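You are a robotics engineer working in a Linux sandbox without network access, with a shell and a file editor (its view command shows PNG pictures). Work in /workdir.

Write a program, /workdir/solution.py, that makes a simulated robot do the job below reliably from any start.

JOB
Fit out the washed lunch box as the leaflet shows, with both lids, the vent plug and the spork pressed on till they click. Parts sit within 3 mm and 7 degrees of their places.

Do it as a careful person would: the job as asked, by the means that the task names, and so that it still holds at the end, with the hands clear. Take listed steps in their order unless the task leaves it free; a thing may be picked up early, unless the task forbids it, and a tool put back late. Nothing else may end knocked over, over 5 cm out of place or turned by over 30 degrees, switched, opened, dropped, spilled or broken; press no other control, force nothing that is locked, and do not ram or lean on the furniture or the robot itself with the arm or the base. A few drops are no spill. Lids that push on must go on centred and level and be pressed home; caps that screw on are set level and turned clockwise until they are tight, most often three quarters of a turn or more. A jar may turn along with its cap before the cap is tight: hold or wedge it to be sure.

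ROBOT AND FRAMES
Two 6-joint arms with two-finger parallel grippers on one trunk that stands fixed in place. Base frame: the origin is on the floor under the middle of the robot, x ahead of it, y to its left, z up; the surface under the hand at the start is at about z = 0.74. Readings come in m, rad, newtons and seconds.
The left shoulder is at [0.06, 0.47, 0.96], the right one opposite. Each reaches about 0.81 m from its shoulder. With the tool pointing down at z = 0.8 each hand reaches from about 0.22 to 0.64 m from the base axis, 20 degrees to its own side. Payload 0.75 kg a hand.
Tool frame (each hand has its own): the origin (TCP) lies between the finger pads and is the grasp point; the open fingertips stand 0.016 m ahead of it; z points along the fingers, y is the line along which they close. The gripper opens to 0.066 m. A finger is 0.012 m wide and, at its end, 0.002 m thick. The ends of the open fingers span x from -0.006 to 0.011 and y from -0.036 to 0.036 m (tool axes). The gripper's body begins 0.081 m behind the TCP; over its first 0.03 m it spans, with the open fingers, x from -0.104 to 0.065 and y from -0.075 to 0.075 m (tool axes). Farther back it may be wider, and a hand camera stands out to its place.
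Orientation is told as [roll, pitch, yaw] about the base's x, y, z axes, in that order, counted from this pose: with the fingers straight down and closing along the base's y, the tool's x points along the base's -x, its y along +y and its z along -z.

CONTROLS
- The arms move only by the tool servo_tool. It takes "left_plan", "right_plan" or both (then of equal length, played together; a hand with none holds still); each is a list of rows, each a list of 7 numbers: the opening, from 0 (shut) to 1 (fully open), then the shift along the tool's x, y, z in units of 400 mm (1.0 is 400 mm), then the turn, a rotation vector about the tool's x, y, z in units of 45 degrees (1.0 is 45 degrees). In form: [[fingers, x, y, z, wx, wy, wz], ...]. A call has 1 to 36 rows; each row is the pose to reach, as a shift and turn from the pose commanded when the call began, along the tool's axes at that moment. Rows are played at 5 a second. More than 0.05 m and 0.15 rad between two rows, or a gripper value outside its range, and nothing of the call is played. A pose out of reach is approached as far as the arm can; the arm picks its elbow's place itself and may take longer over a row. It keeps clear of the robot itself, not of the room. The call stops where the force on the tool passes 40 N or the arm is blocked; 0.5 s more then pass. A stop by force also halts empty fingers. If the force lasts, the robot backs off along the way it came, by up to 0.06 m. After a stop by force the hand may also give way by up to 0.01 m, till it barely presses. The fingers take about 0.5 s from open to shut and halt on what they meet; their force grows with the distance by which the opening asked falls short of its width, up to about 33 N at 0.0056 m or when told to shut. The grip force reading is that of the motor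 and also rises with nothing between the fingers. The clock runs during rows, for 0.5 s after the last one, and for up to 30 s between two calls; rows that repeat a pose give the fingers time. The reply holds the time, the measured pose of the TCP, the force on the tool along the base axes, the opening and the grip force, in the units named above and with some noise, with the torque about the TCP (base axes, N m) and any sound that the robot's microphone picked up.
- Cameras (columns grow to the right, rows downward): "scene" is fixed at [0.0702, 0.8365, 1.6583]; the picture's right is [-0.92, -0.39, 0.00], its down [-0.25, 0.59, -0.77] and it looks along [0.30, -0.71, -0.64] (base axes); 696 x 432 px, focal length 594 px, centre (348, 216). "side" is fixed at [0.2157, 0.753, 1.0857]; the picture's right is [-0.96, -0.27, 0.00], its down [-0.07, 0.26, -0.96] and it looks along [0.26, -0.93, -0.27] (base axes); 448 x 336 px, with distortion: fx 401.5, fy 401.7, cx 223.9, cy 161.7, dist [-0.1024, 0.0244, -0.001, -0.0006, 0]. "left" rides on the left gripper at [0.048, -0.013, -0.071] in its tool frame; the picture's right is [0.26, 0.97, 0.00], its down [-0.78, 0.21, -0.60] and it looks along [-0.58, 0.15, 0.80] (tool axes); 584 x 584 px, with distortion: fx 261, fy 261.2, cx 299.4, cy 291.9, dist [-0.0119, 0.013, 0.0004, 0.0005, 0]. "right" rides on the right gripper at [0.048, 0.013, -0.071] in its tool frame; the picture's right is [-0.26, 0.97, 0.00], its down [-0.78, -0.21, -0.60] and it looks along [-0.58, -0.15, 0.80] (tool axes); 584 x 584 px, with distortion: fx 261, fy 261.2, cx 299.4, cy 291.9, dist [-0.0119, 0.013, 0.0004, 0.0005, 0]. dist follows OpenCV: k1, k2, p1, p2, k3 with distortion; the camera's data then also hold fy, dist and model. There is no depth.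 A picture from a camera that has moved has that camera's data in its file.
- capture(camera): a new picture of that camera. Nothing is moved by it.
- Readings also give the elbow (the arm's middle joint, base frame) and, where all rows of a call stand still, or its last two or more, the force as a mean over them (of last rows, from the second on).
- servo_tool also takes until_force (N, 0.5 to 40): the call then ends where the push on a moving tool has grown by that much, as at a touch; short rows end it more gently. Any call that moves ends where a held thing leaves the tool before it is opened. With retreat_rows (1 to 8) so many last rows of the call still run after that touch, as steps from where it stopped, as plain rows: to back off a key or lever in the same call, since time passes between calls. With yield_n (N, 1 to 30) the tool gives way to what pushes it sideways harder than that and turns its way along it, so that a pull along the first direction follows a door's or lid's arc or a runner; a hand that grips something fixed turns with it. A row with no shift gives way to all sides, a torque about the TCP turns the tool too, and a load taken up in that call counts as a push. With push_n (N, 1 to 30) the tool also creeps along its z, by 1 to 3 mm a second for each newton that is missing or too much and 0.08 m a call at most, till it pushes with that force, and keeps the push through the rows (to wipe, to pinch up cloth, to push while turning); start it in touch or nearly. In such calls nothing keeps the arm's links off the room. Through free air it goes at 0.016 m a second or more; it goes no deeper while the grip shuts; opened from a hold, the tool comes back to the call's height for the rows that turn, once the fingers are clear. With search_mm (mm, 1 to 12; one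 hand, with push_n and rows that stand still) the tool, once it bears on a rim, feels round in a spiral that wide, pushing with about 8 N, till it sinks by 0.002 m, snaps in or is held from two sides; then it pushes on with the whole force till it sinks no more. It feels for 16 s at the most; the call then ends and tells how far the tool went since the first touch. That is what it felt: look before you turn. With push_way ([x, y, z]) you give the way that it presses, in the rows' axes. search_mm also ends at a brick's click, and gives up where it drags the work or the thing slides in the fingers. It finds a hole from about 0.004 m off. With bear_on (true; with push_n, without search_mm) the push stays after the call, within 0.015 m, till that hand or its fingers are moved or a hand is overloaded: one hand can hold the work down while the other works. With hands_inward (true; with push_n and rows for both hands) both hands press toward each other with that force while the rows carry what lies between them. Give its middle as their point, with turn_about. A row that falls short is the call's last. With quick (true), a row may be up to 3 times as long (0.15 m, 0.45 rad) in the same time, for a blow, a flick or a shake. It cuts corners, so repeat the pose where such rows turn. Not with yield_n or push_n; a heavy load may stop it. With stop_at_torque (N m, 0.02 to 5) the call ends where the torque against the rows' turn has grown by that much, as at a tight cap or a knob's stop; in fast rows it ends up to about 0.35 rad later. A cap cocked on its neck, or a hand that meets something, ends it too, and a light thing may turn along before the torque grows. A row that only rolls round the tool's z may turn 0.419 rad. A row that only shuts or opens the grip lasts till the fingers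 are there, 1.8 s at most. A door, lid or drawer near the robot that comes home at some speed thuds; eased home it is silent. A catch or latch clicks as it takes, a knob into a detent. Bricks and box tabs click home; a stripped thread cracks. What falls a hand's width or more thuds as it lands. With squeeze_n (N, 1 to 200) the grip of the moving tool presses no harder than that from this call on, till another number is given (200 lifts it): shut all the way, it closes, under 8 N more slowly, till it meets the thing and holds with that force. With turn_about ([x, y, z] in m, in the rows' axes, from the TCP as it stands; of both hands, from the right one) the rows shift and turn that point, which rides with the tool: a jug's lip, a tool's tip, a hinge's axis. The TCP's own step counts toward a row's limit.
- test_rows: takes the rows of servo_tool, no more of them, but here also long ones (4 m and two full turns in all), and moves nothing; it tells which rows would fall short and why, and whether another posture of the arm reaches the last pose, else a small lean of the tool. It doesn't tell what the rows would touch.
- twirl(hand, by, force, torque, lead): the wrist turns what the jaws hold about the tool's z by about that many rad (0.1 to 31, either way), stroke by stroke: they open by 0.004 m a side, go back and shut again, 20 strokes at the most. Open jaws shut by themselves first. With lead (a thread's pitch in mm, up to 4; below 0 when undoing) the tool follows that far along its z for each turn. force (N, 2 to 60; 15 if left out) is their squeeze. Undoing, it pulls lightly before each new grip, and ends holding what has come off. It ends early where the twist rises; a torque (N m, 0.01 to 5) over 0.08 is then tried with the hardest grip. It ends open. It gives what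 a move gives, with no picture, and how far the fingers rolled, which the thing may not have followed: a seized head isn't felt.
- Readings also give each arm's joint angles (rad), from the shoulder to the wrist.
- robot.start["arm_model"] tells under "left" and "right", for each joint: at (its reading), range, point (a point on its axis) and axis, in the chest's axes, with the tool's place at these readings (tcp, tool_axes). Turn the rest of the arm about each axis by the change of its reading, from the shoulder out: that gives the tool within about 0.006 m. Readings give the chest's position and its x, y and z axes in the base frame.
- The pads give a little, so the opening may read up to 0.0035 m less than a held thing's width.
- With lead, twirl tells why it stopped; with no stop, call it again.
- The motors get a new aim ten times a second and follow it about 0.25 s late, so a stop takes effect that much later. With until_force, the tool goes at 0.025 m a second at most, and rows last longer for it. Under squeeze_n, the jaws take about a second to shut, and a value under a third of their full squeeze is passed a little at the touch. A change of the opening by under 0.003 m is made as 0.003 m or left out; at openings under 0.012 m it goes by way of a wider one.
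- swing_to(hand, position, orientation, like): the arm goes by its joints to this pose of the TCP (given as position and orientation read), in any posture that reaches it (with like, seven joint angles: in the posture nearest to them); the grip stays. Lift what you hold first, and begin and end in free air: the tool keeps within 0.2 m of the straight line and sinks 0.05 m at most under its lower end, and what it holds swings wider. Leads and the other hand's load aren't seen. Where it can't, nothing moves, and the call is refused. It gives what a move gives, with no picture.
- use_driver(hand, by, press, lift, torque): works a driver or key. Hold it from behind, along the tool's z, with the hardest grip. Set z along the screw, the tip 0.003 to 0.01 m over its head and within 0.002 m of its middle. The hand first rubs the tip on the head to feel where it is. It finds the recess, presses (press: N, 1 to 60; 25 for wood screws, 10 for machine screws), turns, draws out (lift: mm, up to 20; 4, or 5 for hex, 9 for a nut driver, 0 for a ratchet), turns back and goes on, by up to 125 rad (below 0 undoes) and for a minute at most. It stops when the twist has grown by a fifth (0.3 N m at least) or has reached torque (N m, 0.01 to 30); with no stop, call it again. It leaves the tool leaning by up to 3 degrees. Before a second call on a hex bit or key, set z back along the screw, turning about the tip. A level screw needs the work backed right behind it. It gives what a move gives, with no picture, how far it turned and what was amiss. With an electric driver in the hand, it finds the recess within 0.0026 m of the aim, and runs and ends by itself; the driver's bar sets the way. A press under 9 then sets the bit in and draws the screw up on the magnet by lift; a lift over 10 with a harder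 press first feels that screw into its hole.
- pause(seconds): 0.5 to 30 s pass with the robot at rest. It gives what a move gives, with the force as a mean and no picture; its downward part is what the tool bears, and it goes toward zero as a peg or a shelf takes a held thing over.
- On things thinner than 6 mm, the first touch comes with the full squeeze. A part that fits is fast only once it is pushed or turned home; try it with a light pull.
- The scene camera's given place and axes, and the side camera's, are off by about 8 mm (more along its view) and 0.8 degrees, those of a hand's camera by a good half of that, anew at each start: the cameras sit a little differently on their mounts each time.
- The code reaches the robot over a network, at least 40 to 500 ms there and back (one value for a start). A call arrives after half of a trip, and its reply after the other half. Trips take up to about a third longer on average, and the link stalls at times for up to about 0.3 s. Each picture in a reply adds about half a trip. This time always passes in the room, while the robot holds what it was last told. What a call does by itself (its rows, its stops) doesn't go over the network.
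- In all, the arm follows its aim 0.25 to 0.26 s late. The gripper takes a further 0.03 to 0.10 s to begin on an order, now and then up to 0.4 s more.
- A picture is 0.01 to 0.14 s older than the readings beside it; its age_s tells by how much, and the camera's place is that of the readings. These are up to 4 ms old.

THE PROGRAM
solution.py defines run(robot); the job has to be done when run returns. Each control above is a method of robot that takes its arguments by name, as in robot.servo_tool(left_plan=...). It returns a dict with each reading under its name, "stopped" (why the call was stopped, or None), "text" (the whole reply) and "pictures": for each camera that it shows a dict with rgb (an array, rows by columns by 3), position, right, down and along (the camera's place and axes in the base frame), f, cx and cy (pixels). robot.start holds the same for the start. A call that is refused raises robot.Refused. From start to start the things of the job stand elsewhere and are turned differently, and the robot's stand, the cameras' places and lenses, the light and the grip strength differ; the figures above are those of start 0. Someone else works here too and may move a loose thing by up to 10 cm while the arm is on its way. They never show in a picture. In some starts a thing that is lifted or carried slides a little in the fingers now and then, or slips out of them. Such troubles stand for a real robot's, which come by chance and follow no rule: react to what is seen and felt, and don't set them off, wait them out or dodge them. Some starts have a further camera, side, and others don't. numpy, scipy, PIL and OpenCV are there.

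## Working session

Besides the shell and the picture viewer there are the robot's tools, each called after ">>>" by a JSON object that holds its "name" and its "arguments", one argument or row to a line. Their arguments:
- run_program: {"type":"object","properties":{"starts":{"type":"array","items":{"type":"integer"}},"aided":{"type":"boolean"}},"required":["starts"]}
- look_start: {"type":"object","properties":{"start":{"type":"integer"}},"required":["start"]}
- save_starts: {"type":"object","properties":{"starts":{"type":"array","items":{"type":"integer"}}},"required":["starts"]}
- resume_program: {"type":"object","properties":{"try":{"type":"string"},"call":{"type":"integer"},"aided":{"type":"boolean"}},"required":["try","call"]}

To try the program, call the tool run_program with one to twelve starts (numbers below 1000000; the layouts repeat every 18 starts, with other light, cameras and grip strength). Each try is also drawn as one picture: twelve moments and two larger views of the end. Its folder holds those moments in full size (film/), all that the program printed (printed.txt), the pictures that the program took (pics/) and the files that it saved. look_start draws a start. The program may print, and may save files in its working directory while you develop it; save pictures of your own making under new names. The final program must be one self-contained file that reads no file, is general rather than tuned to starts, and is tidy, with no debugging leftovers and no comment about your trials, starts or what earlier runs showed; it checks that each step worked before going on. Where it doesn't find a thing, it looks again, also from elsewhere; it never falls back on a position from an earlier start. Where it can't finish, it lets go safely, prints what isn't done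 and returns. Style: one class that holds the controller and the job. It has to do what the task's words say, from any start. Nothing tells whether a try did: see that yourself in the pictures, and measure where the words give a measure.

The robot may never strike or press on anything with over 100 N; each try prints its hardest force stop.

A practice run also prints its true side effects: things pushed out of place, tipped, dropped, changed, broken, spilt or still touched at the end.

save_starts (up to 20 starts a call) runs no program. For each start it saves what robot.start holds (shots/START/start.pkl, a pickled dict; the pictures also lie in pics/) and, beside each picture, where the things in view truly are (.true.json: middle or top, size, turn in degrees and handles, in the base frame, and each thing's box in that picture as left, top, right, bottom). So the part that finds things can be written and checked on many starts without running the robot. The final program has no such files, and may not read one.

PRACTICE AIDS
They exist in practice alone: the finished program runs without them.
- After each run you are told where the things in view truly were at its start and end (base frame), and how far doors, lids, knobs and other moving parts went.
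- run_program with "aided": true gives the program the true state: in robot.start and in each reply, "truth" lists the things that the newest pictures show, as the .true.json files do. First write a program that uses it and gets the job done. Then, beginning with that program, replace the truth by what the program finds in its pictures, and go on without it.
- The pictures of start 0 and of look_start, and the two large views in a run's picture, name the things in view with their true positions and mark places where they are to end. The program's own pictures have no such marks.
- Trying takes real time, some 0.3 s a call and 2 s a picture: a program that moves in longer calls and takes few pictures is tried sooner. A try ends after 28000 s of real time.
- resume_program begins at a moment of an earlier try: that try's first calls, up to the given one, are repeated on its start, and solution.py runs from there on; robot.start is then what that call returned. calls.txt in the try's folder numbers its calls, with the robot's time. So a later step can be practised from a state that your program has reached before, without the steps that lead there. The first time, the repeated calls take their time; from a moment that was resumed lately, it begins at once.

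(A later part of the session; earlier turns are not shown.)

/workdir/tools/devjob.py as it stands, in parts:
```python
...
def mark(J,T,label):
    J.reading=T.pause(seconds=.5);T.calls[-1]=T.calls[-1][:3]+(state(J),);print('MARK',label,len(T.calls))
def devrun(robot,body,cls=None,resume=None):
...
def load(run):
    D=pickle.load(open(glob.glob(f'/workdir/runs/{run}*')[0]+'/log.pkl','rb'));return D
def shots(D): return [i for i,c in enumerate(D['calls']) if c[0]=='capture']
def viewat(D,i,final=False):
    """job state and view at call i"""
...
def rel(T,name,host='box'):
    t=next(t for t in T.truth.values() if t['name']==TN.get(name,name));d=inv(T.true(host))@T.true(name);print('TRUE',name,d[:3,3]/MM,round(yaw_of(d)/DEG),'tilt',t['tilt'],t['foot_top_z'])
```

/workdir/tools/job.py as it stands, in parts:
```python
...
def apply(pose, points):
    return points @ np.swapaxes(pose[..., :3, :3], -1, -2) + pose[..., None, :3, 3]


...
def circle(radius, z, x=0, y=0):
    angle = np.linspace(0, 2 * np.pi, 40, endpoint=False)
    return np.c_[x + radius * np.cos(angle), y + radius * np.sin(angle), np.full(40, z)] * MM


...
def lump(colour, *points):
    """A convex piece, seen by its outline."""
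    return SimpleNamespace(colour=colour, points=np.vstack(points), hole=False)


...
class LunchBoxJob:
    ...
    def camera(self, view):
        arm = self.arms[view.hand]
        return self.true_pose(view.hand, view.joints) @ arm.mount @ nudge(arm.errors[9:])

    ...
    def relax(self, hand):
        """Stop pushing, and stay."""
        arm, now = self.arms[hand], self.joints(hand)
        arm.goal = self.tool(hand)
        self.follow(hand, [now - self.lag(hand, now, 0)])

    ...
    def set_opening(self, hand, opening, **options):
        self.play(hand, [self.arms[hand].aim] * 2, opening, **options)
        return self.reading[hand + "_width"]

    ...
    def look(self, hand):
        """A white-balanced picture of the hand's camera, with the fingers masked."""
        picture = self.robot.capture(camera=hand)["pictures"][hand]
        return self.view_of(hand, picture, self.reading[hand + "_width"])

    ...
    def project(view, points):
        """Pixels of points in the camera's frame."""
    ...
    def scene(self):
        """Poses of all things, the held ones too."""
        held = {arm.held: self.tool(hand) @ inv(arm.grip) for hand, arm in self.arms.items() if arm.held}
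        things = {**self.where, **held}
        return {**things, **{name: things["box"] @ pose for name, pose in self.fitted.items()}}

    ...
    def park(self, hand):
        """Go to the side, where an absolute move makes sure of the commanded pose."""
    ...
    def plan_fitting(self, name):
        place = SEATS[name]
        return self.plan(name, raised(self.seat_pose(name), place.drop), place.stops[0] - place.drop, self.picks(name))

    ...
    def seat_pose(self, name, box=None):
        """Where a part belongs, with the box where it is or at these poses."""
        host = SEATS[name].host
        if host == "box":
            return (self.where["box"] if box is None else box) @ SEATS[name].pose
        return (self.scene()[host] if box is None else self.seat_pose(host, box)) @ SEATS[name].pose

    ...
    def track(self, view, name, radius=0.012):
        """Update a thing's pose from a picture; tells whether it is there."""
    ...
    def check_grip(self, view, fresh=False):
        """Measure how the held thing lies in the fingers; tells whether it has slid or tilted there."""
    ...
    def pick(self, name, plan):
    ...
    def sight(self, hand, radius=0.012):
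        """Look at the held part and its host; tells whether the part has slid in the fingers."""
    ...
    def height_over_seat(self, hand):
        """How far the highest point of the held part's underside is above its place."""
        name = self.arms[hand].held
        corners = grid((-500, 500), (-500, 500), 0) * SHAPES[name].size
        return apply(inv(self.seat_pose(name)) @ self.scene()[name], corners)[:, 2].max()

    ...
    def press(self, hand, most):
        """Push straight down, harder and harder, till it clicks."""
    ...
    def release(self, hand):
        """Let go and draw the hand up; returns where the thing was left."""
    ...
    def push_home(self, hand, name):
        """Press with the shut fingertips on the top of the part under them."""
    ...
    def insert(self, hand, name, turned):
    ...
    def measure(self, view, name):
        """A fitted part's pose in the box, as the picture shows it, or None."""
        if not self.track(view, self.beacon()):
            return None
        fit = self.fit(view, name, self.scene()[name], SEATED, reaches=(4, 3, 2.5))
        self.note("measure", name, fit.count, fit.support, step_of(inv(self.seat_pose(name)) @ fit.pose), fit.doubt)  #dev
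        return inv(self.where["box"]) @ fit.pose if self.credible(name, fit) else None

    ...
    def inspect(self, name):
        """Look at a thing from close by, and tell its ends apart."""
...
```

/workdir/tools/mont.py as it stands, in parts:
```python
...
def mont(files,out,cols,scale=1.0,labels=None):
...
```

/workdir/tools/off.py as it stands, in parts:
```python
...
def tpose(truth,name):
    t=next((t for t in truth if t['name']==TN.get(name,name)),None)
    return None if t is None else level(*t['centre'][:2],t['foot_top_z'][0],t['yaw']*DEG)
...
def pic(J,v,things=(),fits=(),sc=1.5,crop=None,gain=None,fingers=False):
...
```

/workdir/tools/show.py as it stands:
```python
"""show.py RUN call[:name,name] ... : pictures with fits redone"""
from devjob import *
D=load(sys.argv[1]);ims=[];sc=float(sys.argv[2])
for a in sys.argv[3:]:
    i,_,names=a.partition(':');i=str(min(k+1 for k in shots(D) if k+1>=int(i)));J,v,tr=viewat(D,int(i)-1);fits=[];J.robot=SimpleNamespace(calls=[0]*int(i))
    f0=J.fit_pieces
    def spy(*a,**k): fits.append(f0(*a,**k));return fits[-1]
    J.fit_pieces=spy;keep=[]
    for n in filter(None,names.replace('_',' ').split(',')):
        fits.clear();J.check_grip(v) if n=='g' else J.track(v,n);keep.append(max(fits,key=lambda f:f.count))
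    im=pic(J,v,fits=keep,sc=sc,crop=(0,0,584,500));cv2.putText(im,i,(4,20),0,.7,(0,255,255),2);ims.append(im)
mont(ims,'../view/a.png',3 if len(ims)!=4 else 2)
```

View /workdir/runs/017_start15/film.png

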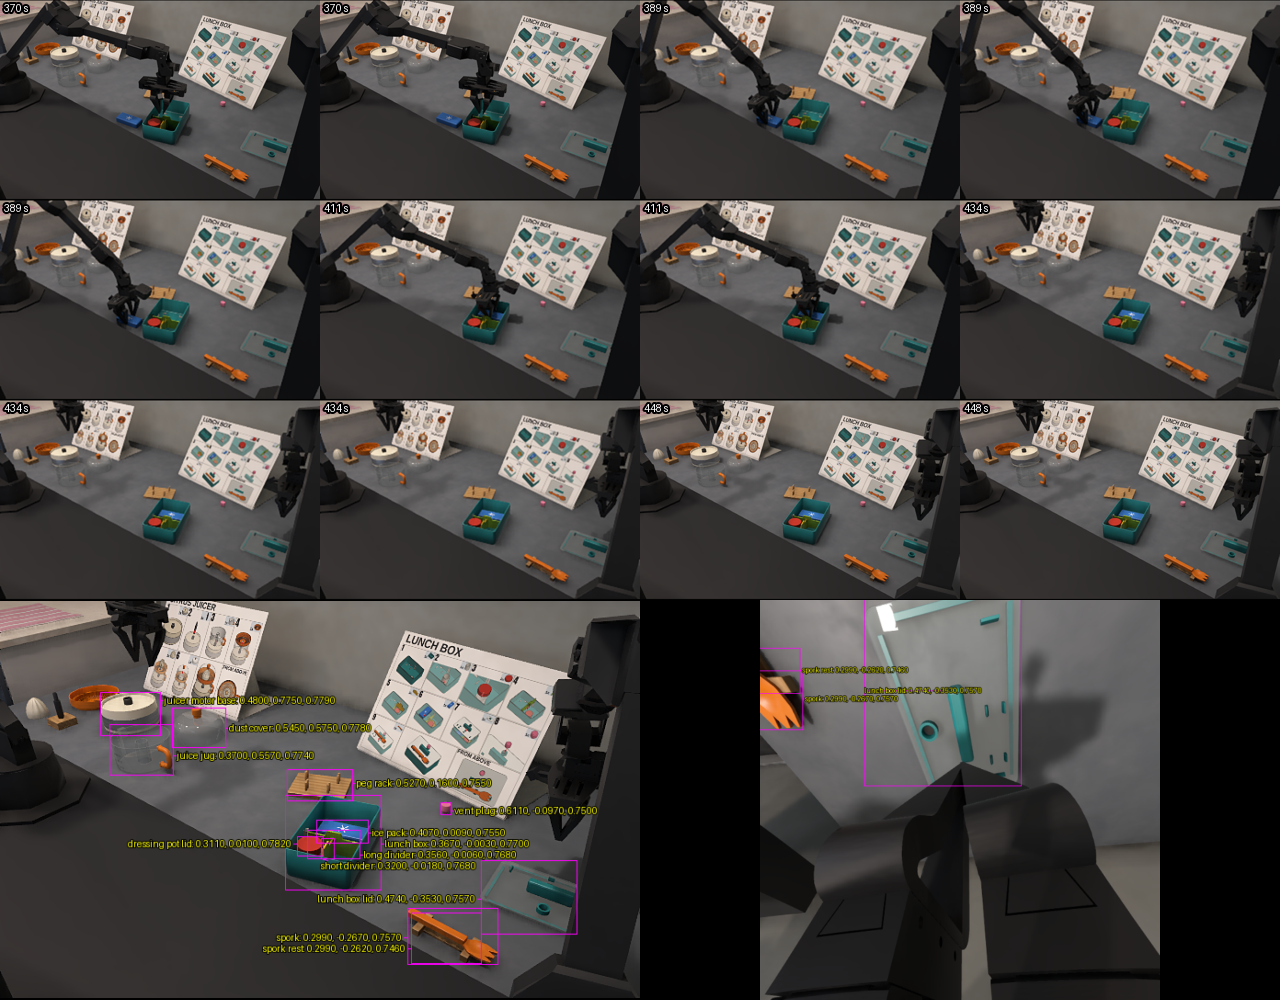

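```bash
cd /workdir; tail -8 runs/017_start15/calls.txt | cut -c1-300; ls runs/017_start15 runs/017_start15/film; cat tools/slips.py; cd tools; python - <<'E'
from devjob import *
D=load('017')
for c in D['calls'][323:]:
    print(c[0],c[2]['text'][:600] if c[0]!='capture' else '')
    if c[0]=='servo_tool': print(np.array(c[1]['right_plan']).round(2))
E
```

```text
319 440.3 s servo_tool
320 441.4 s servo_tool
321 442.5 s servo_tool
322 443.6 s servo_tool
323 444.9 s servo_tool
324 446.6 s servo_tool
325 446.7 s capture
326 448.4 s servo_tool
runs/017_start15:
calls.txt
film
film.png
full.txt
log.pkl
pics
printed.txt
solution.py

runs/017_start15/film:
00_370s.png
01_370s.png
02_389s.png
03_389s.png
04_389s.png
05_411s.png
06_411s.png
07_434s.png
08_434s.png
09_434s.png
10_448s.png
11_448s.png
"""true pose of the held thing in the tool at every picture"""
from devjob import *
def slips(run):
  D=load(run);last=None
  for i in shots(D):
    n,kw,rec,st=D['calls'][i];st=pickle.loads(st);h=kw['camera'];arm=st['arms'][h]
    if not arm.held: last=None;continue
    J=LunchBoxJob(SimpleNamespace(start=D['start']));vars(J).update(st);t=[t for t in rec['truth'] if t['name']==TN.get(arm.held,arm.held)]
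    if not t: continue
    c=(inv(J.tool(h))@np.r_[t[0]['centre'],1])[:3]*1000;e=apply(inv(arm.grip),SHAPES[arm.held].solids.reshape(-1,3));
    print(i+1,arm.held,'t %.0f'%J.reading['time'],'z true-tool %.1f'%((t[0]['centre'][2]-J.tool(h)[2,3])*1000),'tilt',t[0]['tilt'],'w %.1f'%(J.reading[h+'_width']*1000))
slips(sys.argv[1])
servo_tool time: 446.6
left_position: [0.3528, 0.4728, 1.0196]
left_orientation: [0.053, 0.03, -0.021]
left_wrist_force: [1.2, -0.6, -0.5]
left_moment: [-0.03, 0.0, -0.02]
left_width: 0.047
left_gripper_force: 0.0
left_joint angles: [0.024, -0.188, 0.0, 1.916, -0.052, 1.445, 0.01]
left_elbow: [0.0619, 0.47, 1.266]
right_position: [0.4758, -0.3576, 0.7973]
right_orientation: [-0.023, -0.124, -1.51]
right_wrist_force: [0.6, 0.3, -3.3]
right_moment: [0.01, -0.1, 0.02]
right_width: 0.0133
right_gripper_force: 33.0
right_joint angles: [0.318, 0.552, 0.0, 1.702, -0.14, 0.948, 1.913]
right_elbow: [0.2569, -0.40
[[ 0.   0.   0.  -0.  -0.   0.   0. ]
 [ 0.  -0.   0.  -0.  -0.   0.   0. ]
 [ 0.  -0.   0.  -0.1 -0.   0.   0. ]
 [ 0.  -0.   0.  -0.1 -0.   0.   0. ]
 [ 0.  -0.   0.  -0.1 -0.   0.   0. ]]
capture 
servo_tool time: 448.4
left_position: [0.3527, 0.4728, 1.0197]
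left_orientation: [0.053, 0.03, -0.021]
left_wrist_force: [1.5, -0.1, -0.2]
left_moment: [0.04, -0.01, 0.01]
left_width: 0.047
left_gripper_force: 0.0
left_joint angles: [0.024, -0.188, 0.0, 1.916, -0.052, 1.445, 0.01]
left_elbow: [0.0619, 0.47, 1.266]
right_position: [0.4758, -0.3488, 0.8769]
right_orientation: [-0.021, -0.114, -1.463]
right_wrist_force: [-0.2, -1.0, -2.0]
right_moment: [0.04, -0.1, 0.04]
right_width: 0.0
right_gripper_force: 25.3
right_joint angles: [0.332, 0.41, 0.0, 1.63, -0.115, 1.148, 1.845]
right_elbow: [0.225, -0.4129
[[ 0.  -0.   0.  -0.1 -0.   0.   0. ]
 [ 0.  -0.   0.  -0.1 -0.   0.   0. ]
 [ 0.  -0.  -0.  -0.2 -0.   0.  -0. ]
 [ 0.   0.  -0.  -0.2  0.   0.  -0.1]
 [ 0.   0.1 -0.  -0.2  0.   0.  -0.2]
 [ 0.   0.1 -0.  -0.2 -0.   0.  -0.3]
 [ 0.   0.1 -0.  -0.2 -0.   0.  -0.4]
 [ 0.   0.2 -0.  -0.2 -0.   0.  -0.5]
 [ 0.   0.2 -0.  -0.2 -0.   0.  -0.6]
 [ 0.   0.3 -0.  -0.2 -0.   0.  -0.7]
 [ 0.   0.3 -0.  -0.2 -0.1  0.  -0.8]
 [ 0.   0.3 -0.1 -0.2 -0.1  0.  -0.9]
 [ 0.   0.4 -0.1 -0.2 -0.1  0.  -1. ]
 [ 0.   0.4 -0.1 -0.2 -0.1  0.  -1.1]
 [ 0.   0.5 -0.1 -0.2 -0.1  0.  -1.2]
 [ 0.   0.5 -0.1 -0.2 -0.1  0.  -1.3]
 [ 0.   0.5 -0.1 -0.2 -0.1  0.  -1.4]
 [ 0.   0.6 -0.1 -0.2 -0.1  0.  -1.5]
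 [ 0.   0.6 -0.2 -0.2 -0.1  0.  -1.6]
 [ 0.   0.7 -0.2 -0.2 -0.1  0.  -1.7]
 [ 0.   0.7 -0.2 -0.3 -0.1  0.  -1.8]
 [ 0.   0.7 -0.2 -0.3 -0.1  0.  -1.9]
 [ 0.   0.8 -0.3 -0.3 -0.2  0.  -2. ]
 [ 0.   0.8 -0.3 -0.3 -0.2  0.  -2.1]
 [ 0.   0.8 -0.3 -0.3 -0.2  0.  -2.2]
 [ 0.   0.8 -0.3 -0.3 -0.2  0.  -2.2]]
```

```bash
cd /workdir; cat > solution.py <<'E'
import sys; sys.path.insert(0,'/workdir/tools')
from devjob import *
def body(J,T):
    for n in list(SEATS)[5:]:
      for k in range(2):
        J.inspect(n);p=J.plan_fitting(n);print('=====',n,p.hand,p.cost,np.degrees(np.arcsin(p.grip[2,0])))
        was=J.where[n]
        try: J.pick(n,p);J.insert(p.hand,n,p.turn)
        except RuntimeError as e:
            print(e)
            if 'slipped' not in str(e): raise
            J.arms[p.hand].held=None;J.where[n]=was;J.set_opening(p.hand,FULL_OPENING);continue
        J.measure(J.look(p.hand),n);rel(T,n);mark(J,T,n);break
    J.park(p.hand)
def run(robot):
    import io,contextlib
    with open('full.txt','w') as f, contextlib.redirect_stdout(f): devrun(robot,body,resume=('017',308))
E
```

```text
(no output)
```

>>> {"name": "resume_program", "arguments": {
  "try": "017_start15",
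  "call": 308,
  "aided": true
}}

```text
start 15: the program ran to its end; ended at 614 s after 163 calls; force stops 0; side effects: lunch vent is still touched; picture: runs/018_start15/film.png
truly, at the start (base frame, m): lunch box middle [0.409, -0.071, 0.77], turned 153.0 degrees; dressing pot middle [0.335, 0.324, 0.76], turned 24.0 degrees; long divider middle [0.545, 0.168, 0.774], turned -65.0 degrees; short divider middle [0.507, 0.151, 0.774], turned -65.0 degrees; ice pack middle [0.297, 0.123, 0.751], turned 9.0 degrees; dressing pot lid middle [0.39, 0.14, 0.746], turned -150.0 degrees; lunch box lid middle [0.475, -0.352, 0.757], turned 96.0 degrees; vent plug middle [0.611, -0.097, 0.75], turned -93.0 degrees; spork middle [0.299, -0.267, 0.757], turned -92.0 degrees; spork rest middle [0.299, -0.262, 0.746], turned -92.0 degrees; peg rack middle [0.527, 0.16, 0.755], turned -65.0 degrees
truly, at the end (base frame, m): lunch box middle [0.377, 0.002, 0.77], turned -161.0 degrees; dressing pot middle [0.322, 0.014, 0.764], turned -17.0 degrees; long divider middle [0.367, -0.001, 0.768], turned -71.0 degrees; short divider middle [0.33, -0.013, 0.768], turned 19.0 degrees; ice pack middle [0.417, 0.016, 0.755], turned 19.0 degrees; dressing pot lid middle [0.322, 0.014, 0.782], turned -161.0 degrees; lunch box lid middle [0.377, 0.003, 0.812], turned -161.0 degrees; vent plug middle [0.391, -0.028, 0.837], turned -90.0 degrees; spork middle [0.299, -0.267, 0.757], turned -92.0 degrees; peg rack middle [0.527, 0.16, 0.755], turned -66.0 degrees; spork rest middle [0.299, -0.262, 0.746], turned -92.0 degrees; juice jug middle [0.37, 0.557, 0.774], turned -90.0 degrees; dust cover middle [0.545, 0.575, 0.778], turned -90.0 degrees; leaflet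 middle [0.788, -0.015, 0.873], turned -101.0 degrees; juicer motor base middle [0.48, 0.775, 0.779], turned -90.0 degrees
```

```bash
cd /workdir; grep -v "^\[[0-9]*\]     down\|lowered" runs/018_start15/full.txt | cut -c1-170
```

```text
[311] track lid 753 0.93 [ 1.4 -0.1  1.1  0.2  0.2  0. ] [0.1 0.  0.1 0.1 0.1 0. ]
[311] flip [(760, 0.94), (632, 0.74)]
===== lid right 0.5734963483380805 -5.0
[315] track lid 439 0.85 [-0.6  0.2  0.   0.  -0.1  0.1] [0.1 0.  0.1 0.1 0.1 0.1]
[315] flip [(437, 0.85), (360, 0.61)]
[323] closed 13.3 [0.  0.  0.2] 0.09 33.1
[325] grip lid 324 0.89 [-0.1  0.2 -0.2  0.1  0.1 -0.2]
[327] grip lid 292 0.78 [-0.1  0.1  0.   0.  -0.1 -0.1]
[327] veiled 174 0.95 [ 0.3  4.3 -0.1  0.1  0.1 -0.1] [0.  0.2 0.2 0.3 0.1 0.1]
[334] grip lid 310 0.84 [ 0. -0. -0.  0.  0.  0.]
[334] line up 14.0 [ 0.2 -0.8  2.8 -0.1 -0.1 -0.3]
[343] grip lid 290 0.82 [ 0.  -0.  -0.1  0.2  0.1  0. ]
[343] sunk 2.62 [-0.8  0.   2.3  0.1  0.1  0. ]
[344]   press [ -0.8  -0.5 -10.2  -0.2   0.1  -0.1] [-0.6, -0.6, 12.4]
[345]   press [ -1.1  -0.8 -10.1  -0.3   0.2  -0.1] [0.5, 0.0, 17.6]
[346]   press [ -1.2  -0.8 -10.2  -0.4   0.2  -0.1] [-1.2, -2.6, 18.0]
[347]   press [ -1.1  -0.9 -10.1  -0.3   0.1  -0.1] [0.0, -1.3, 21.2]
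[349] heard: snap
[350] snaps 1
[351] track lid 432 0.82 [-1.8 -0.4  1.6  0.1  0.1  0. ] [0.1 0.  0.1 0.1 0.1 0.1]
[351] measure lid 437 0.84 [ 0.2  0.   0.1  0.1  0.  -0.1] [0.1 0.  0.1 0.1 0.1 0.1]
TRUE lid [ 0.  0. 55.] 0 tilt 0 [0.795, 0.829]
MARK lid 352
[354] track plug 46 0.96 [ 0.5  2.1 -0.7 -0.1 -0.  18. ] [0.4 0.2 0.7 0.3 0.3 2.6]
===== plug right 3.722470228799689 -29.999999999999996
[358] track plug 54 0.95 [ 0.6  0.2  0.1  0.  -0.   1.2] [0.4 0.1 0.4 0.3 0.3 5. ]
[365] closed 18.3 [-0.9 -0.  -1.7] -0.06 33.0
[367] grip plug 32 0.94 [ 0.1  0.3 -0.7 -0.1  1.1  0.1]
[369] grip plug 33 0.94 [-0.   0.1 -0.1 -0.   0.   0. ]
[369] track lid 716 0.83 [-0.5 -0.7  0.6 -0.8 -0.   0.2] [0.1 0.  0.1 0.1 0.1 0.1]
[377] grip plug 32 0.91 [ 0.1  0.  -0.1 -0.1  0.1  0. ]
[377] track lid 518 0.8 [-0.7 -0.3  0.2 -0.  -0.1  0.1] [0.1 0.  0.1 0.1 0.1 0.1]
[377] line up 16.0 [0.4 0.2 0.3 0.6 0.1 0.2]
[383] grip plug 32 0.91 [ 0.3 -0.1 -0.3 -0.  -0.1 -0. ]
[383] sunk 7.34 [ 1.9  1.2  7.2 -0.6 -0.3  0. ]
[383] BLOCKED
[389] grip plug 32 0.94 [-0.1  0.1  0.1 -0.   0.1  0. ]
[389] track lid 509 0.81 [-2.7 -0.8  0.2  0.1 -0.   0.5] [0.1 0.  0.1 0.1 0.1 0.1]
[389] line up 16.0 [ 2.4  1.6 -1.2  0.8  0.1  0.8]
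[396] grip plug 33 0.94 [-0.  -0.   0.  -0.   0.1  0. ]
[396] track lid 522 0.78 [-0.4 -0.1 -0.1 -0.1 -0.  -0. ] [0.1 0.  0.1 0.1 0.1 0.1]
[396] line up 16.0 [-0.1  0.2 -0.5  0.5  0.7  0.2]
[401] grip plug 30 0.86 [ 0.1 -0.1 -0.2 -0.   0.  -0. ]
[401] sunk 9.38 [ 0.9  0.6  9.1 -0.8 -0.7  0.2]
[401] BLOCKED
[408] grip plug 33 0.94 [-0.   0.   0.1 -0.   0.2  0. ]
[408] track lid 512 0.8 [-0.2 -0.2  0.1  0.  -0.   0. ] [0.1 0.  0.1 0.1 0.1 0.1]
[408] line up 16.0 [0.4 0.  1.3 0.3 0.9 0. ]
[413] grip plug 31 0.89 [ 0.2 -0.1 -0.2 -0.  -0.  -0. ]
[413] sunk 7.71 [ 2.1  1.9  7.4 -0.6 -1.2  0.1]
[413] BLOCKED
[423] grip plug 32 0.94 [-0.1  0.1  0.1 -0.   0.1  0. ]
[423] track lid 520 0.82 [-2.9 -1.1 -0.   0.   0.   0.6] [0.1 0.  0.1 0.1 0.1 0.1]
[423] line up 16.0 [ 2.6  2.6 -1.4  0.3  1.2  0.9]
[427] grip plug 33 0.94 [-0.   0.   0.  -0.   0.1  0. ]
[427] track lid 547 0.78 [-0.1 -0.2  0.  -0.1 -0.  -0. ] [0.1 0.  0.1 0.1 0.1 0.1]
[427] line up 16.0 [-0.1  0.3 -0.  -0.4  1.2 -0.2]
[432] grip plug 34 0.94 [ 0.1 -0.1 -0.2 -0.   0.1  0. ]
[432] sunk 9.47 [ 1.8  0.3  9.1 -0.1 -1.9 -0.1]
[432] BLOCKED
[438] grip plug 33 0.94 [-0.1  0.1  0.  -0.   0.1  0. ]
[438] track lid 532 0.8 [-0.7  0.1  0.1  0.   0.   0. ] [0.1 0.  0.1 0.1 0.1 0.1]
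[438] line up 16.0 [ 1.4 -0.4 -0.5 -0.   1.   0. ]
[447] grip plug 34 0.94 [ 0.2 -0.1 -0.2 -0.  -0.  -0. ]
[447] sunk 7.81 [ 2.3  0.8  7.4 -0.6 -1.7 -0.1]
[447] BLOCKED
[455] grip plug 31 0.89 [-0.1  0.1  0.  -0.   0.1  0. ]
[455] track lid 553 0.81 [-2.8 -1.   0.   0.  -0.   0.6] [0.1 0.  0.1 0.1 0.1 0.1]
[455] line up 16.0 [ 2.   1.8 -1.1 -0.3  1.7  0.9]
[463] grip plug 32 0.89 [-0.1 -0.1  0.1 -0.   0.1 -0. ]
[463] track lid 630 0.8 [ 0.1 -0.2 -0.   0.  -0.  -0. ] [0.1 0.  0.1 0.1 0.1 0.1]
[463] line up 16.0 [-0.2 -1.  -1.6 -0.5  2.4  0.1]
[470] grip plug 32 0.89 [ 0.   0.   0.1  0.   0.1 -0. ]
[470] sunk 9.78 [ 2.8  1.5  9.2 -0.7 -2.7 -0.1]
[470] BLOCKED
the plug does not go into its place
Traceback (most recent call last):
  File "/workdir/tools/devjob.py", line 29, in devrun
    try: body(J,T)
         ~~~~^^^^^
  File "solution.py", line 8, in body
    try: J.pick(n,p);J.insert(p.hand,n,p.turn)
                     ~~~~~~~~^^^^^^^^^^^^^^^^^
  File "/workdir/tools/job.py", line 1311, in insert
    raise RuntimeError(f"the {name} does not go into its place")
RuntimeError: the plug does not go into its place
```

```bash
cd /workdir/tools; python - <<'E'
from devjob import *
D=load('018')
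for i in shots(D):
    if i<366: continue
    tr=D['calls'][i][2]['truth'];P=tpose(tr,'plug');L=tpose(tr,'lid')
    if P is None: continue
    t=[t for t in tr if t['name']=='vent plug'][0]
    print(i+1,(inv(L)@P)[:3,3]*1000,t['tilt'],t['centre'],t['size'] if 'size' in t else '')
E
python show.py 018 1.3 377:g,lid 383:g 396:g,lid 401:g; sed -n '/^\[377\] line/,/^\[383\]/p;/^\[396\] line/,/^\[401\]/p' ../runs/018_start15/full.txt
```

```text
367 [-205.2  160.   -24. ] 0 [0.611, -0.097, 0.781] [0.02, 0.02, 0.02]
369 [-2.4 33.2 57. ] 1 [0.38, -0.035, 0.862] [0.02, 0.02, 0.02]
377 [-1.8 35.1 25. ] 1 [0.38, -0.037, 0.83] [0.02, 0.02, 0.02]
383 [ 0.7 34.5 16. ] 1 [0.381, -0.035, 0.821] [0.02, 0.02, 0.02]
389 [ 1.3 36.4 26. ] 0 [0.381, -0.037, 0.832] [0.02, 0.02, 0.02]
396 [-2.2 35.4 25. ] 1 [0.384, -0.035, 0.831] [0.02, 0.02, 0.02]
401 [-2.5 34.5 18. ] 1 [0.384, -0.034, 0.823] [0.02, 0.02, 0.02]
408 [-1.9 36.4 24. ] 1 [0.384, -0.036, 0.829] [0.02, 0.02, 0.02]
413 [-0.3 34.8 16. ] 1 [0.385, -0.033, 0.822] [0.02, 0.02, 0.02]
423 [ 1.3 36.4 27. ] 1 [0.384, -0.035, 0.832] [0.02, 0.02, 0.02]
427 [-1.5 34.1 25. ] 2 [0.386, -0.032, 0.83] [0.02, 0.02, 0.02]
432 [-3.7 33.8 18. ] 2 [0.388, -0.031, 0.823] [0.02, 0.02, 0.02]
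438 [-0.3 34.8 25. ] 1 [0.385, -0.033, 0.831] [0.02, 0.02, 0.02]
447 [ 0.3 34.8 16. ] 2 [0.388, -0.031, 0.821] [0.02, 0.02, 0.02]
455 [-0.3 36.1 26. ] 2 [0.389, -0.032, 0.831] [0.02, 0.02, 0.02]
463 [-2.8 34.8 26. ] 3 [0.391, -0.03, 0.832] [0.02, 0.02, 0.02]
470 [-4.1 34.2 18. ] 3 [0.392, -0.028, 0.823] [0.02, 0.02, 0.02]
[377] grip plug 32 0.91 [ 0.1  0.  -0.1 -0.1  0.1  0. ]
[377] track lid 518 0.8 [-0.7 -0.3  0.2 -0.  -0.1  0.1] [0.1 0.  0.1 0.1 0.1 0.1]
[383] grip plug 32 0.91 [ 0.3 -0.1 -0.3 -0.  -0.1 -0. ]
[396] grip plug 33 0.94 [-0.  -0.   0.  -0.   0.1  0. ]
[396] track lid 522 0.78 [-0.4 -0.1 -0.1 -0.1 -0.  -0. ] [0.1 0.  0.1 0.1 0.1 0.1]
[401] grip plug 30 0.86 [ 0.1 -0.1 -0.2 -0.   0.  -0. ]
[377] line up 16.0 [0.4 0.2 0.3 0.6 0.1 0.2]
[377]   lowered 0 [0.4 0.2 0.3 0.6 0.1 0.2]
[378]     down [ -0.4  -1.4 -22.5   0.2   0.1   0.2] [-0.1, 0.0, 1.2]
[379]     down [ -0.3  -0.2 -18.9   0.6   0.1  -0.1] [-0.6, -1.3, 1.1]
[380]     down [ -0.4  -0.5 -16.6   0.7   0.2  -0.2] [-0.5, -1.7, 3.4]
[381]     down [ -0.6  -1.5 -15.4   0.5   0.4  -0. ] [-1.6, -1.7, 4.4]
[382]     down [ -1.3  -2.3 -15.    0.4   0.5  -0. ] [-1.1, -1.2, 6.7]
[383] grip plug 32 0.91 [ 0.3 -0.1 -0.3 -0.  -0.1 -0. ]
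[396] line up 16.0 [-0.1  0.2 -0.5  0.5  0.7  0.2]
[396]   lowered 0 [-0.1  0.2 -0.5  0.5  0.7  0.2]
[397]     down [ -0.3  -1.1 -23.7   0.1   0.6   0.4] [-0.5, 0.3, 0.9]
[398]     down [  0.2  -0.6 -20.8   0.3   0.6   0.1] [1.3, -0.5, 1.1]
[399]     down [ -0.5  -1.2 -17.9   0.3   1.   -0.1] [0.7, 0.9, 1.5]
[400]     down [ -0.5  -1.1 -17.    0.3   1.1  -0.2] [-2.0, -2.9, 6.2]
[401] grip plug 30 0.86 [ 0.1 -0.1 -0.2 -0.   0.  -0. ]
```

View /workdir/view/a.png

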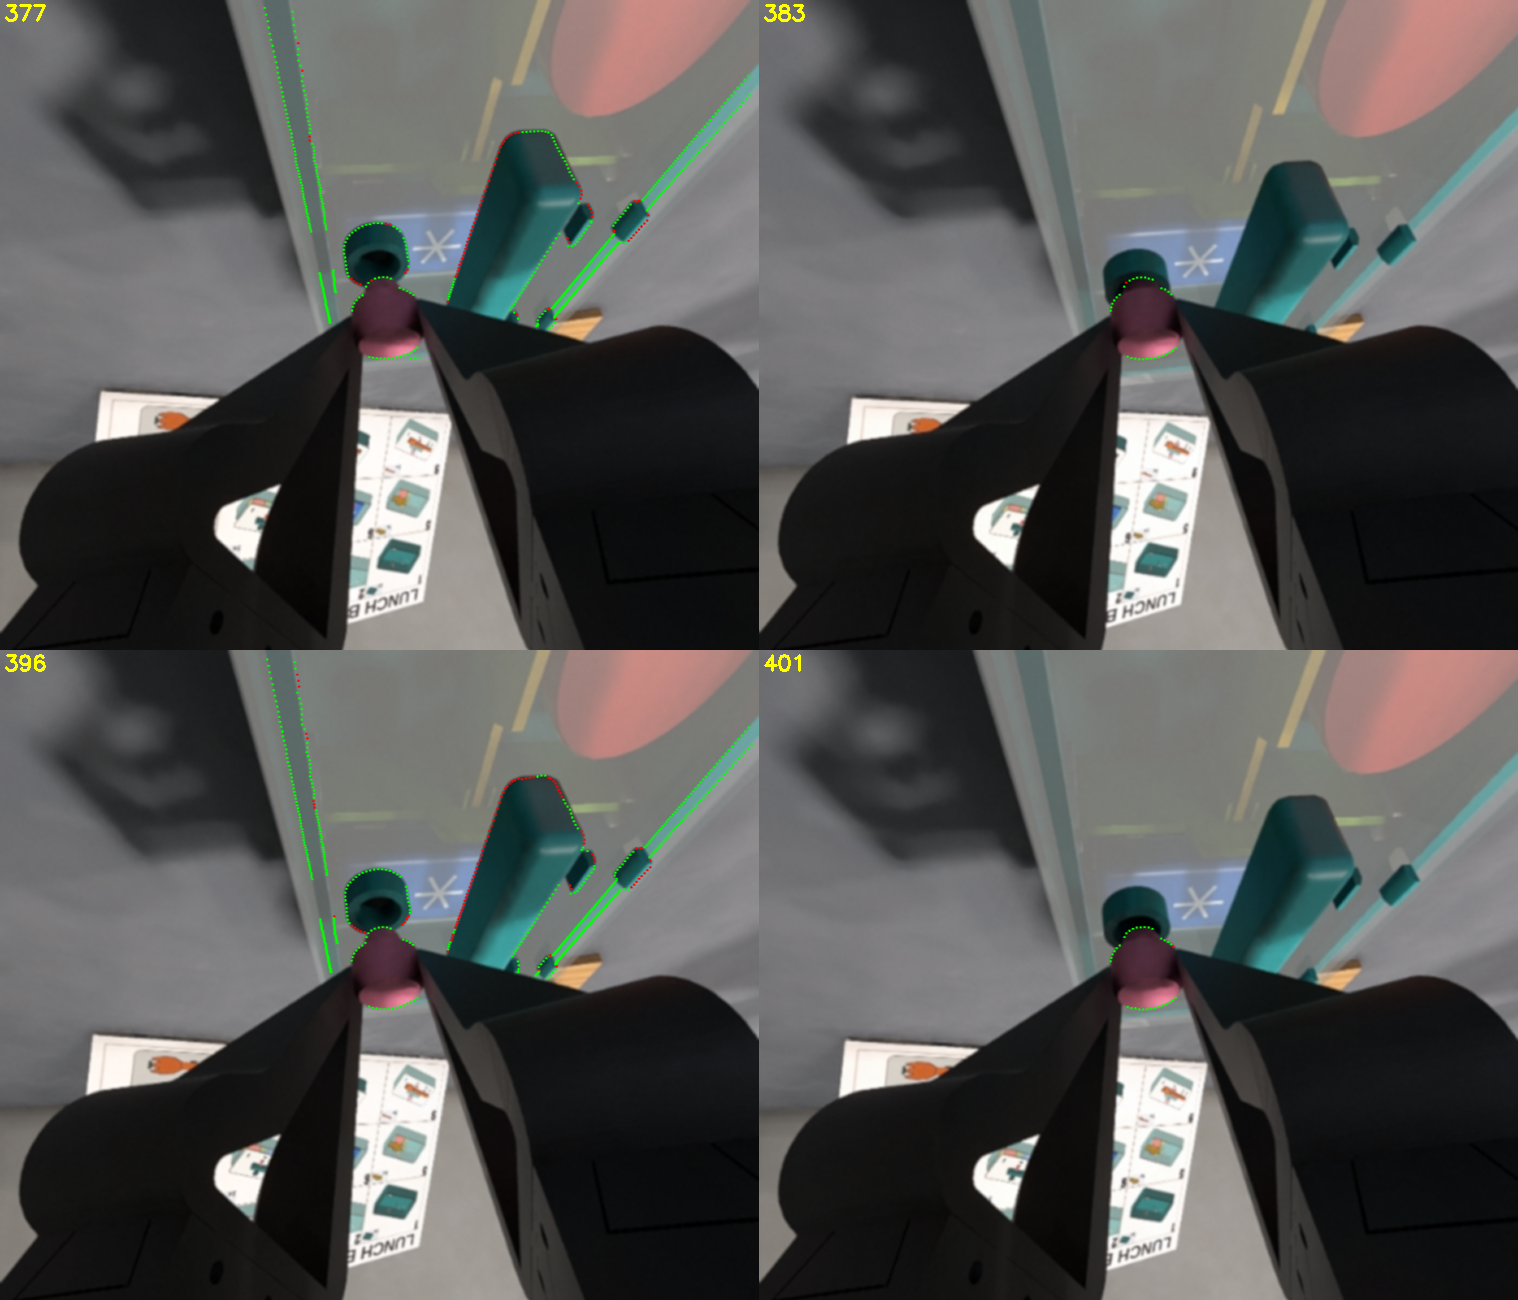

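```bash
cd /workdir/tools; cat > t16.py <<'E'
from devjob import *
D=load('018');ims=[]
for i in (358,367,369,377,383,401):
    J,v,tr=viewat(D,i-1);J.robot=SimpleNamespace(calls=[0]*i)
    if i>358: J.check_grip(v,i==367)
    else: J.track(v,'plug')
    if i>368: J.track(v,'lid')
    S=J.scene();c=J.project(v,apply(inv(J.camera(v))@S['plug'],np.array([[0,0,.005]])))[0]
    cr=(int(c[0]-50),int(c[1]-65),int(c[0]+50),int(c[1]+45))
    th=[('plug',S['plug'])]+([('lid',S['lid']),([lump('x',circle(10,18.4,0,36)),lump('x',circle(6,18.4,0,36))],S['lid'])] if i>368 else [])
    ims.append(pic(J,v,things=th,sc=5,crop=cr,gain=3))
mont(ims,'../view/a.png',3)
E
python t16.py
```

```text
[358] track plug 54 0.95 [ 0.6  0.2  0.1  0.  -0.   1.2] [0.4 0.1 0.4 0.3 0.3 5. ]
[367] grip plug 32 0.94 [ 0.1  0.3 -0.7 -0.1  1.1  0.1]
[369] grip plug 33 0.94 [-0.   0.1 -0.1 -0.   0.   0. ]
[369] track lid 716 0.83 [-0.5 -0.7  0.6 -0.8 -0.   0.2] [0.1 0.  0.1 0.1 0.1 0.1]
[377] grip plug 32 0.91 [ 0.1  0.  -0.1 -0.1  0.1  0. ]
[377] track lid 518 0.8 [-0.7 -0.3  0.2 -0.  -0.1  0.1] [0.1 0.  0.1 0.1 0.1 0.1]
[383] grip plug 32 0.91 [ 0.3 -0.1 -0.3 -0.  -0.1 -0. ]
[383] track lid 477 0.78 [-2.6 -0.8  0.1  0.1 -0.1  0.6] [0.1 0.  0.1 0.1 0.1 0.1]
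[401] grip plug 30 0.86 [ 0.1 -0.1 -0.2 -0.   0.  -0. ]
[401] track lid 509 0.77 [-0.2  0.2  0.2  0.   0.   0. ] [0.1 0.  0.1 0.1 0.1 0.1]
```

View /workdir/view/a.png

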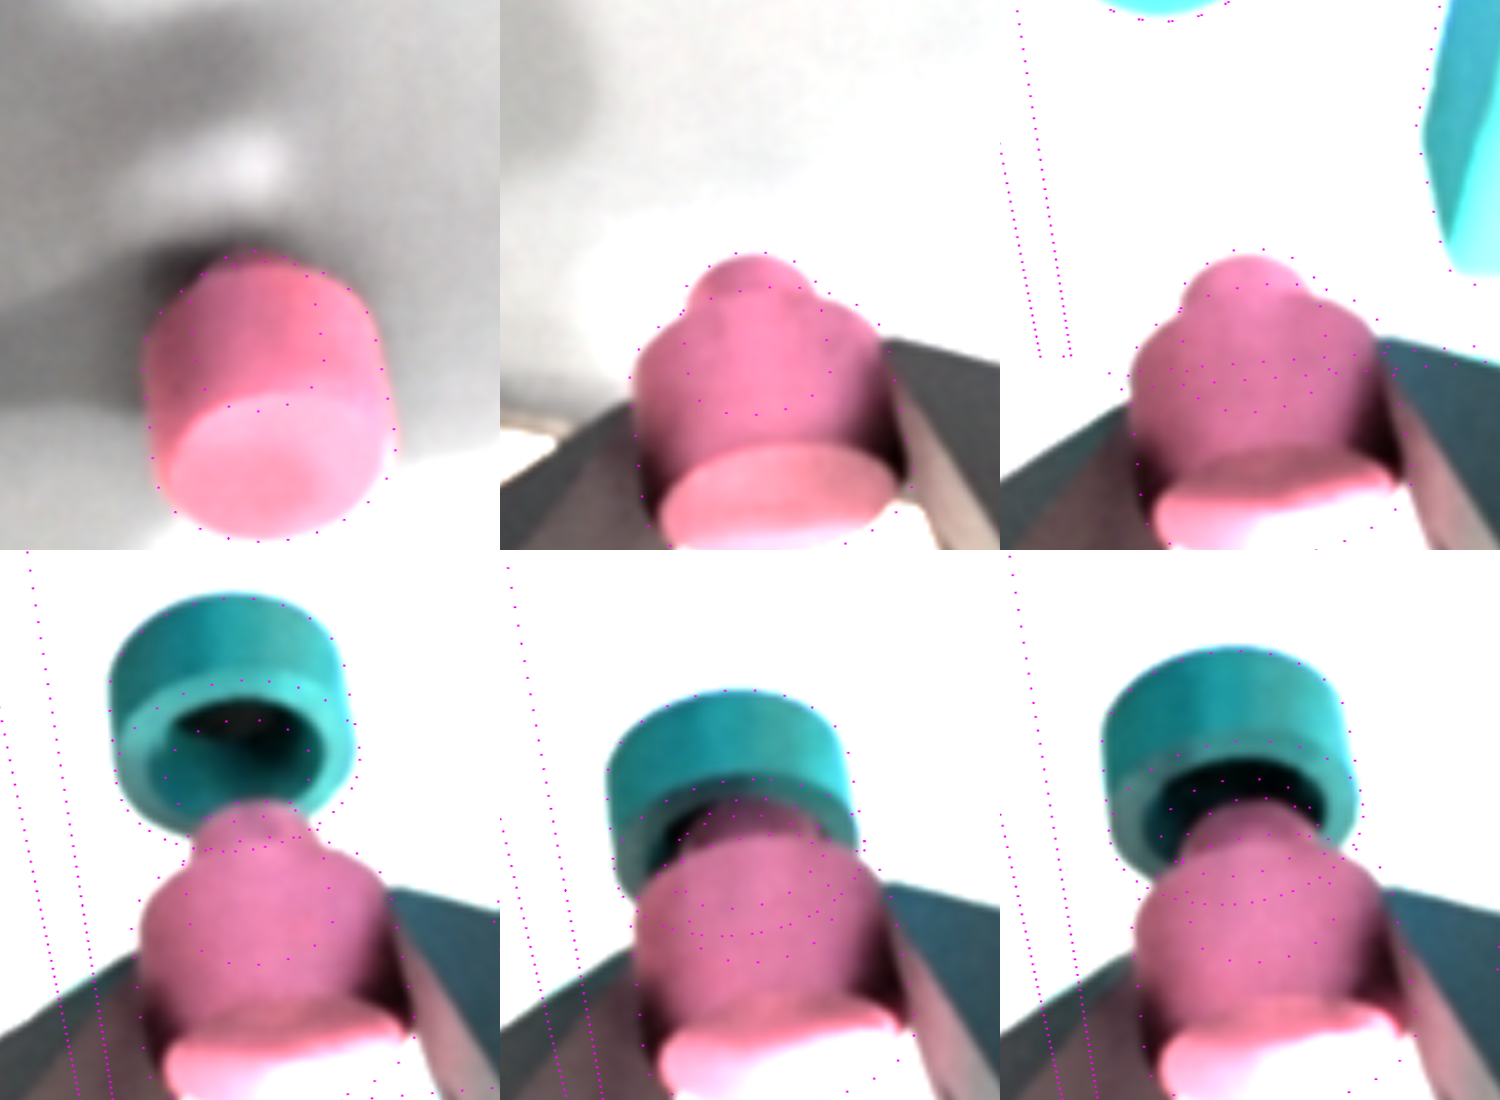

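```bash
cd /workdir; cat > solution.py <<'E'
import sys; sys.path.insert(0,'/workdir/tools')
from devjob import *
def body(J,T):
    h='right';J.sight(h);J.relax(h);J.press(h,22);J.sight(h);rel(T,'plug','lid');print(J.height_over_seat(h))
    s=J.snaps
    J.release(h);J.fitted['plug']=inv(J.where['box'])@J.seat_pose('plug');J.measure(J.look(h),'plug');rel(T,'plug','lid')
    if J.snaps<3: J.push_home(h,'plug');J.measure(J.look(h),'plug');rel(T,'plug','lid')
    mark(J,T,'plug')
    for n in list(SEATS)[7:]:
      for k in range(2):
        J.inspect(n);p=J.plan_fitting(n);print('=====',n,p.hand,p.cost,np.degrees(np.arcsin(p.grip[2,0])))
        was=J.where[n]
        try: J.pick(n,p);J.insert(p.hand,n,p.turn)
        except RuntimeError as e:
            print(e)
            if 'slipped' not in str(e): raise
            J.arms[p.hand].held=None;J.where[n]=was;J.set_opening(p.hand,FULL_OPENING);continue
        J.measure(J.look(p.hand),n);rel(T,n,'lid');mark(J,T,n);break
    J.park(p.hand)
def run(robot):
    import io,contextlib
    with open('full.txt','w') as f, contextlib.redirect_stdout(f): devrun(robot,body,resume=('018',383))
E
```

```text
(no output)
```

>>> {"name": "resume_program", "arguments": {
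  "try": "018_start15",
  "call": 383,
  "aided": true
}}

```text
start 15: the program ran to its end; ended at 630 s after 91 calls; force stops 0; side effects: none; picture: runs/019_start15/film.png
truly, at the start (base frame, m): lunch box middle [0.409, -0.071, 0.77], turned 153.0 degrees; dressing pot middle [0.335, 0.324, 0.76], turned 24.0 degrees; long divider middle [0.545, 0.168, 0.774], turned -65.0 degrees; short divider middle [0.507, 0.151, 0.774], turned -65.0 degrees; ice pack middle [0.297, 0.123, 0.751], turned 9.0 degrees; dressing pot lid middle [0.39, 0.14, 0.746], turned -150.0 degrees; lunch box lid middle [0.475, -0.352, 0.757], turned 96.0 degrees; vent plug middle [0.611, -0.097, 0.75], turned -93.0 degrees; spork middle [0.299, -0.267, 0.757], turned -92.0 degrees; spork rest middle [0.299, -0.262, 0.746], turned -92.0 degrees; peg rack middle [0.527, 0.16, 0.755], turned -65.0 degrees
truly, at the end (base frame, m): lunch box middle [0.37, -0.002, 0.77], turned -163.0 degrees; dressing pot middle [0.315, 0.011, 0.764], turned -22.0 degrees; long divider middle [0.36, -0.005, 0.768], turned -73.0 degrees; short divider middle [0.323, -0.017, 0.768], turned 17.0 degrees; ice pack middle [0.411, 0.011, 0.755], turned 18.0 degrees; dressing pot lid middle [0.315, 0.011, 0.782], turned -166.0 degrees; lunch box lid middle [0.37, -0.002, 0.812], turned -163.0 degrees; vent plug middle [0.381, -0.037, 0.815], turned -93.0 degrees; spork middle [0.36, 0.032, 0.811], turned -163.0 degrees; juice jug middle [0.37, 0.557, 0.774], turned -90.0 degrees; dust cover middle [0.545, 0.575, 0.778], turned -90.0 degrees; spork rest middle [0.299, -0.262, 0.746], turned -92.0 degrees; juicer motor base middle [0.48, 0.775, 0.779], turned -90.0 degrees
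```

```bash
cd /workdir; grep -v "^\[[0-9]*\]     down\|lowered" runs/019_start15/full.txt | cut -c1-170
```

```text
[384] grip plug 31 0.89 [ 0.2 -0.1 -0.3 -0.  -0.1  0. ]
[384] track lid 475 0.78 [-2.7 -0.7  0.1  0.1 -0.1  0.6] [0.1 0.  0.1 0.1 0.1 0.1]
[386]   press [ 0.2  0.  -0.1 -0.1  0.   0.3] [-0.1, -1.3, 2.4]
[387]   press [ 0.4  0.3  0.2 -0.2 -0.2  0.1] [2.0, 1.2, 6.2]
[388]   press [ 0.2  0.9  0.7 -0.3 -0.4  0.4] [3.3, 3.6, 9.8]
[389]   press [ 0.2  1.2  0.7 -0.3 -0.4  0.7] [2.4, 2.5, 10.6]
[390]   press [ 0.9  2.   0.6 -0.1 -0.6  0.9] [2.4, 3.6, 13.6]
[391]   press [ 0.7  2.5  2.2 -0.2 -0.8  1. ] [2.9, 3.6, 16.3]
[392]   press [ 0.7  3.   2.8 -0.3 -0.9  1.3] [4.2, 5.7, 19.2]
[393] heard: snap
[393]   press [ 1.8  4.4  6.   0.1 -1.1  1.3] [4.0, 5.6, 21.3]
[394] grip plug 25 0.74 [-0.1  0.1 -0.1 -0.  -0.1  0. ]
[394] track lid 354 0.69 [ 1.9  2.2  0.2 -0.   0.1 -0.4] [0.1 0.1 0.1 0.1 0.1 0.1]
TRUE plug [-0.3 36.7 10. ] 70 tilt 0 [0.805, 0.825]
0.0009382529913976686
[398] track lid 679 0.8 [ 1.1 -0.6 -0.6 -0.1  0.1  0. ] [0.1 0.  0.1 0.1 0.1 0.1]
[398] measure plug 54 0.96 [-0.5  0.3 -0.9 -0.   0.   0.3] [0.2 0.1 0.3 0.2 0.2 1.8]
TRUE plug [-0.3 36.7 10. ] 70 tilt 0 [0.805, 0.825]
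[407]   press [ -0.9  -1.2 -13.7  -1.4   0.6  -0. ] [-0.4, -1.5, 11.1]
[408]   press [ -1.   -1.2 -13.6  -1.5   0.5   0. ] [-1.5, -2.3, 15.7]
[409]   press [ -1.   -1.1 -13.6  -1.6   0.5   0.2] [-1.4, -2.3, 18.5]
[410]   press [ -1.1  -1.1 -13.6  -1.6   0.3   0.2] [0.5, -1.5, 23.5]
[411]   press [ -1.1  -1.  -13.7  -1.7   0.2   0.4] [-0.3, -0.6, 24.6]
[412]   press [ -1.1  -0.9 -13.8  -1.8   0.1   0.5] [-0.4, -0.7, 29.6]
[413]   press [ -1.2  -0.8 -13.7  -1.8   0.    0.8] [0.4, 0.0, 33.9]
[414]   press [ -1.2  -0.7 -13.8  -1.9  -0.1   0.8] [0.9, -0.1, 38.3]
[417] track lid 693 0.81 [-0.9 -0.9  0.   0.1 -0.   0.1] [0.2 0.  0.1 0.1 0.1 0.1]
[417] measure plug 33 0.94 [-0.4  0.2 -0.7 -0.   0.  -0.9] [0.4 0.1 0.4 0.2 0.2 1.9]
TRUE plug [ 0.4 36.7 10. ] 69 tilt 0 [0.805, 0.825]
MARK plug 418
[420] track spork 188 0.93 [ 2.7  6.9  2.5  0.1 -0.1  0. ] [0.1 0.1 0.2 0.3 0.3 0.1]
[420] flip [(188, 0.93), (79, 0.43)]
===== spork right 2.436012656022903 -14.999999999999998
[424] track spork 178 0.86 [-1.9 -0.5 -1.  -0.2 -0.  -0. ] [0.2 0.  0.3 0.3 0.2 0.1]
[424] flip [(180, 0.87), (131, 0.61)]
[431] closed 11.9 [-1.2  0.   0.3] -0.18 33.1
[433] grip spork 106 0.66 [-0.2 -0.1  0.4 -0.2  0.5  0.5]
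[435] grip spork 97 0.61 [ 0.1  0.2 -0.2  0.3 -0.   0.1] SLID 116 0.74 [-0.1  0.6 -1.3  0.9 -0.3 -0.4]
[435] track lid 387 0.81 [ 0.7  1.  -0.5  1.1  0.3 -0.2] [0.1 0.1 0.2 0.1 0.2 0.1]
[441] grip spork 115 0.72 [-0.1 -0.1  0.3  0.2 -0.6 -0. ]
[441] track lid 406 0.76 [ 0.2 -0.1  0.3 -0.1 -0.1 -0.2] [0.1 0.  0.1 0.1 0.1 0.1]
[441] line up 15.0 [-0.7 -0.1  0.7  0.4  0.1 -0.4]
[446] grip spork 115 0.71 [ 0.  -0.2  0.3  0.1 -0.4 -0. ]
[446] sunk 3.1 [-0.9 -0.7  2.8  0.1  0.2  0.1]
[447]   press [ -0.7  -1.1 -10.8   0.    0.3  -0.1] [-2.6, -3.3, 10.9]
[448]   press [ -0.7  -1.1 -10.8   0.    0.3  -0.1] [-0.9, -2.1, 13.7]
[449]   press [ -0.7  -1.1 -10.7  -0.1   0.2  -0.2] [-0.5, 0.1, 18.2]
[450]   press [ -0.7  -1.1 -10.7  -0.1   0.2  -0.2] [0.1, -1.0, 20.2]
[451]   press [ -0.7  -1.1 -10.6  -0.1   0.2  -0.2] [1.1, 1.6, 23.0]
[463]   press [ -0.6  -1.7 -12.3  -0.5   0.3  -0.2] [0.6, 0.6, 13.0]
[464]   press [ -0.6  -1.7 -12.4  -0.6   0.3  -0.1] [0.2, 1.4, 16.5]
[465]   press [ -0.6  -1.6 -12.5  -0.7   0.2  -0.1] [-0.6, -1.0, 17.7]
[466]   press [ -0.5  -1.4 -12.4  -0.7   0.2  -0.1] [2.2, 1.7, 21.8]
[467]   press [ -0.2  -1.2 -11.9  -0.9  -0.2   0.1] [0.6, 1.4, 23.9]
[468] heard: snap
[468]   press [ -0.2  -1.1 -11.5  -0.9  -0.2   0.1] [1.9, 3.3, 29.7]
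[470] snaps 1
[471] track lid 517 0.8 [-1.5 -1.2 -0.3  0.1 -0.  -0.3] [0.1 0.  0.1 0.1 0.1 0.1]
[471] measure spork 138 0.87 [-0.7 -0.   0.3  0.  -0.1  0.1] [0.2 0.  0.3 0.2 0.2 0.1]
TRUE spork [ -0.4 -35.4  10. ] 0 tilt 0 [0.805, 0.816]
MARK spork 472
```

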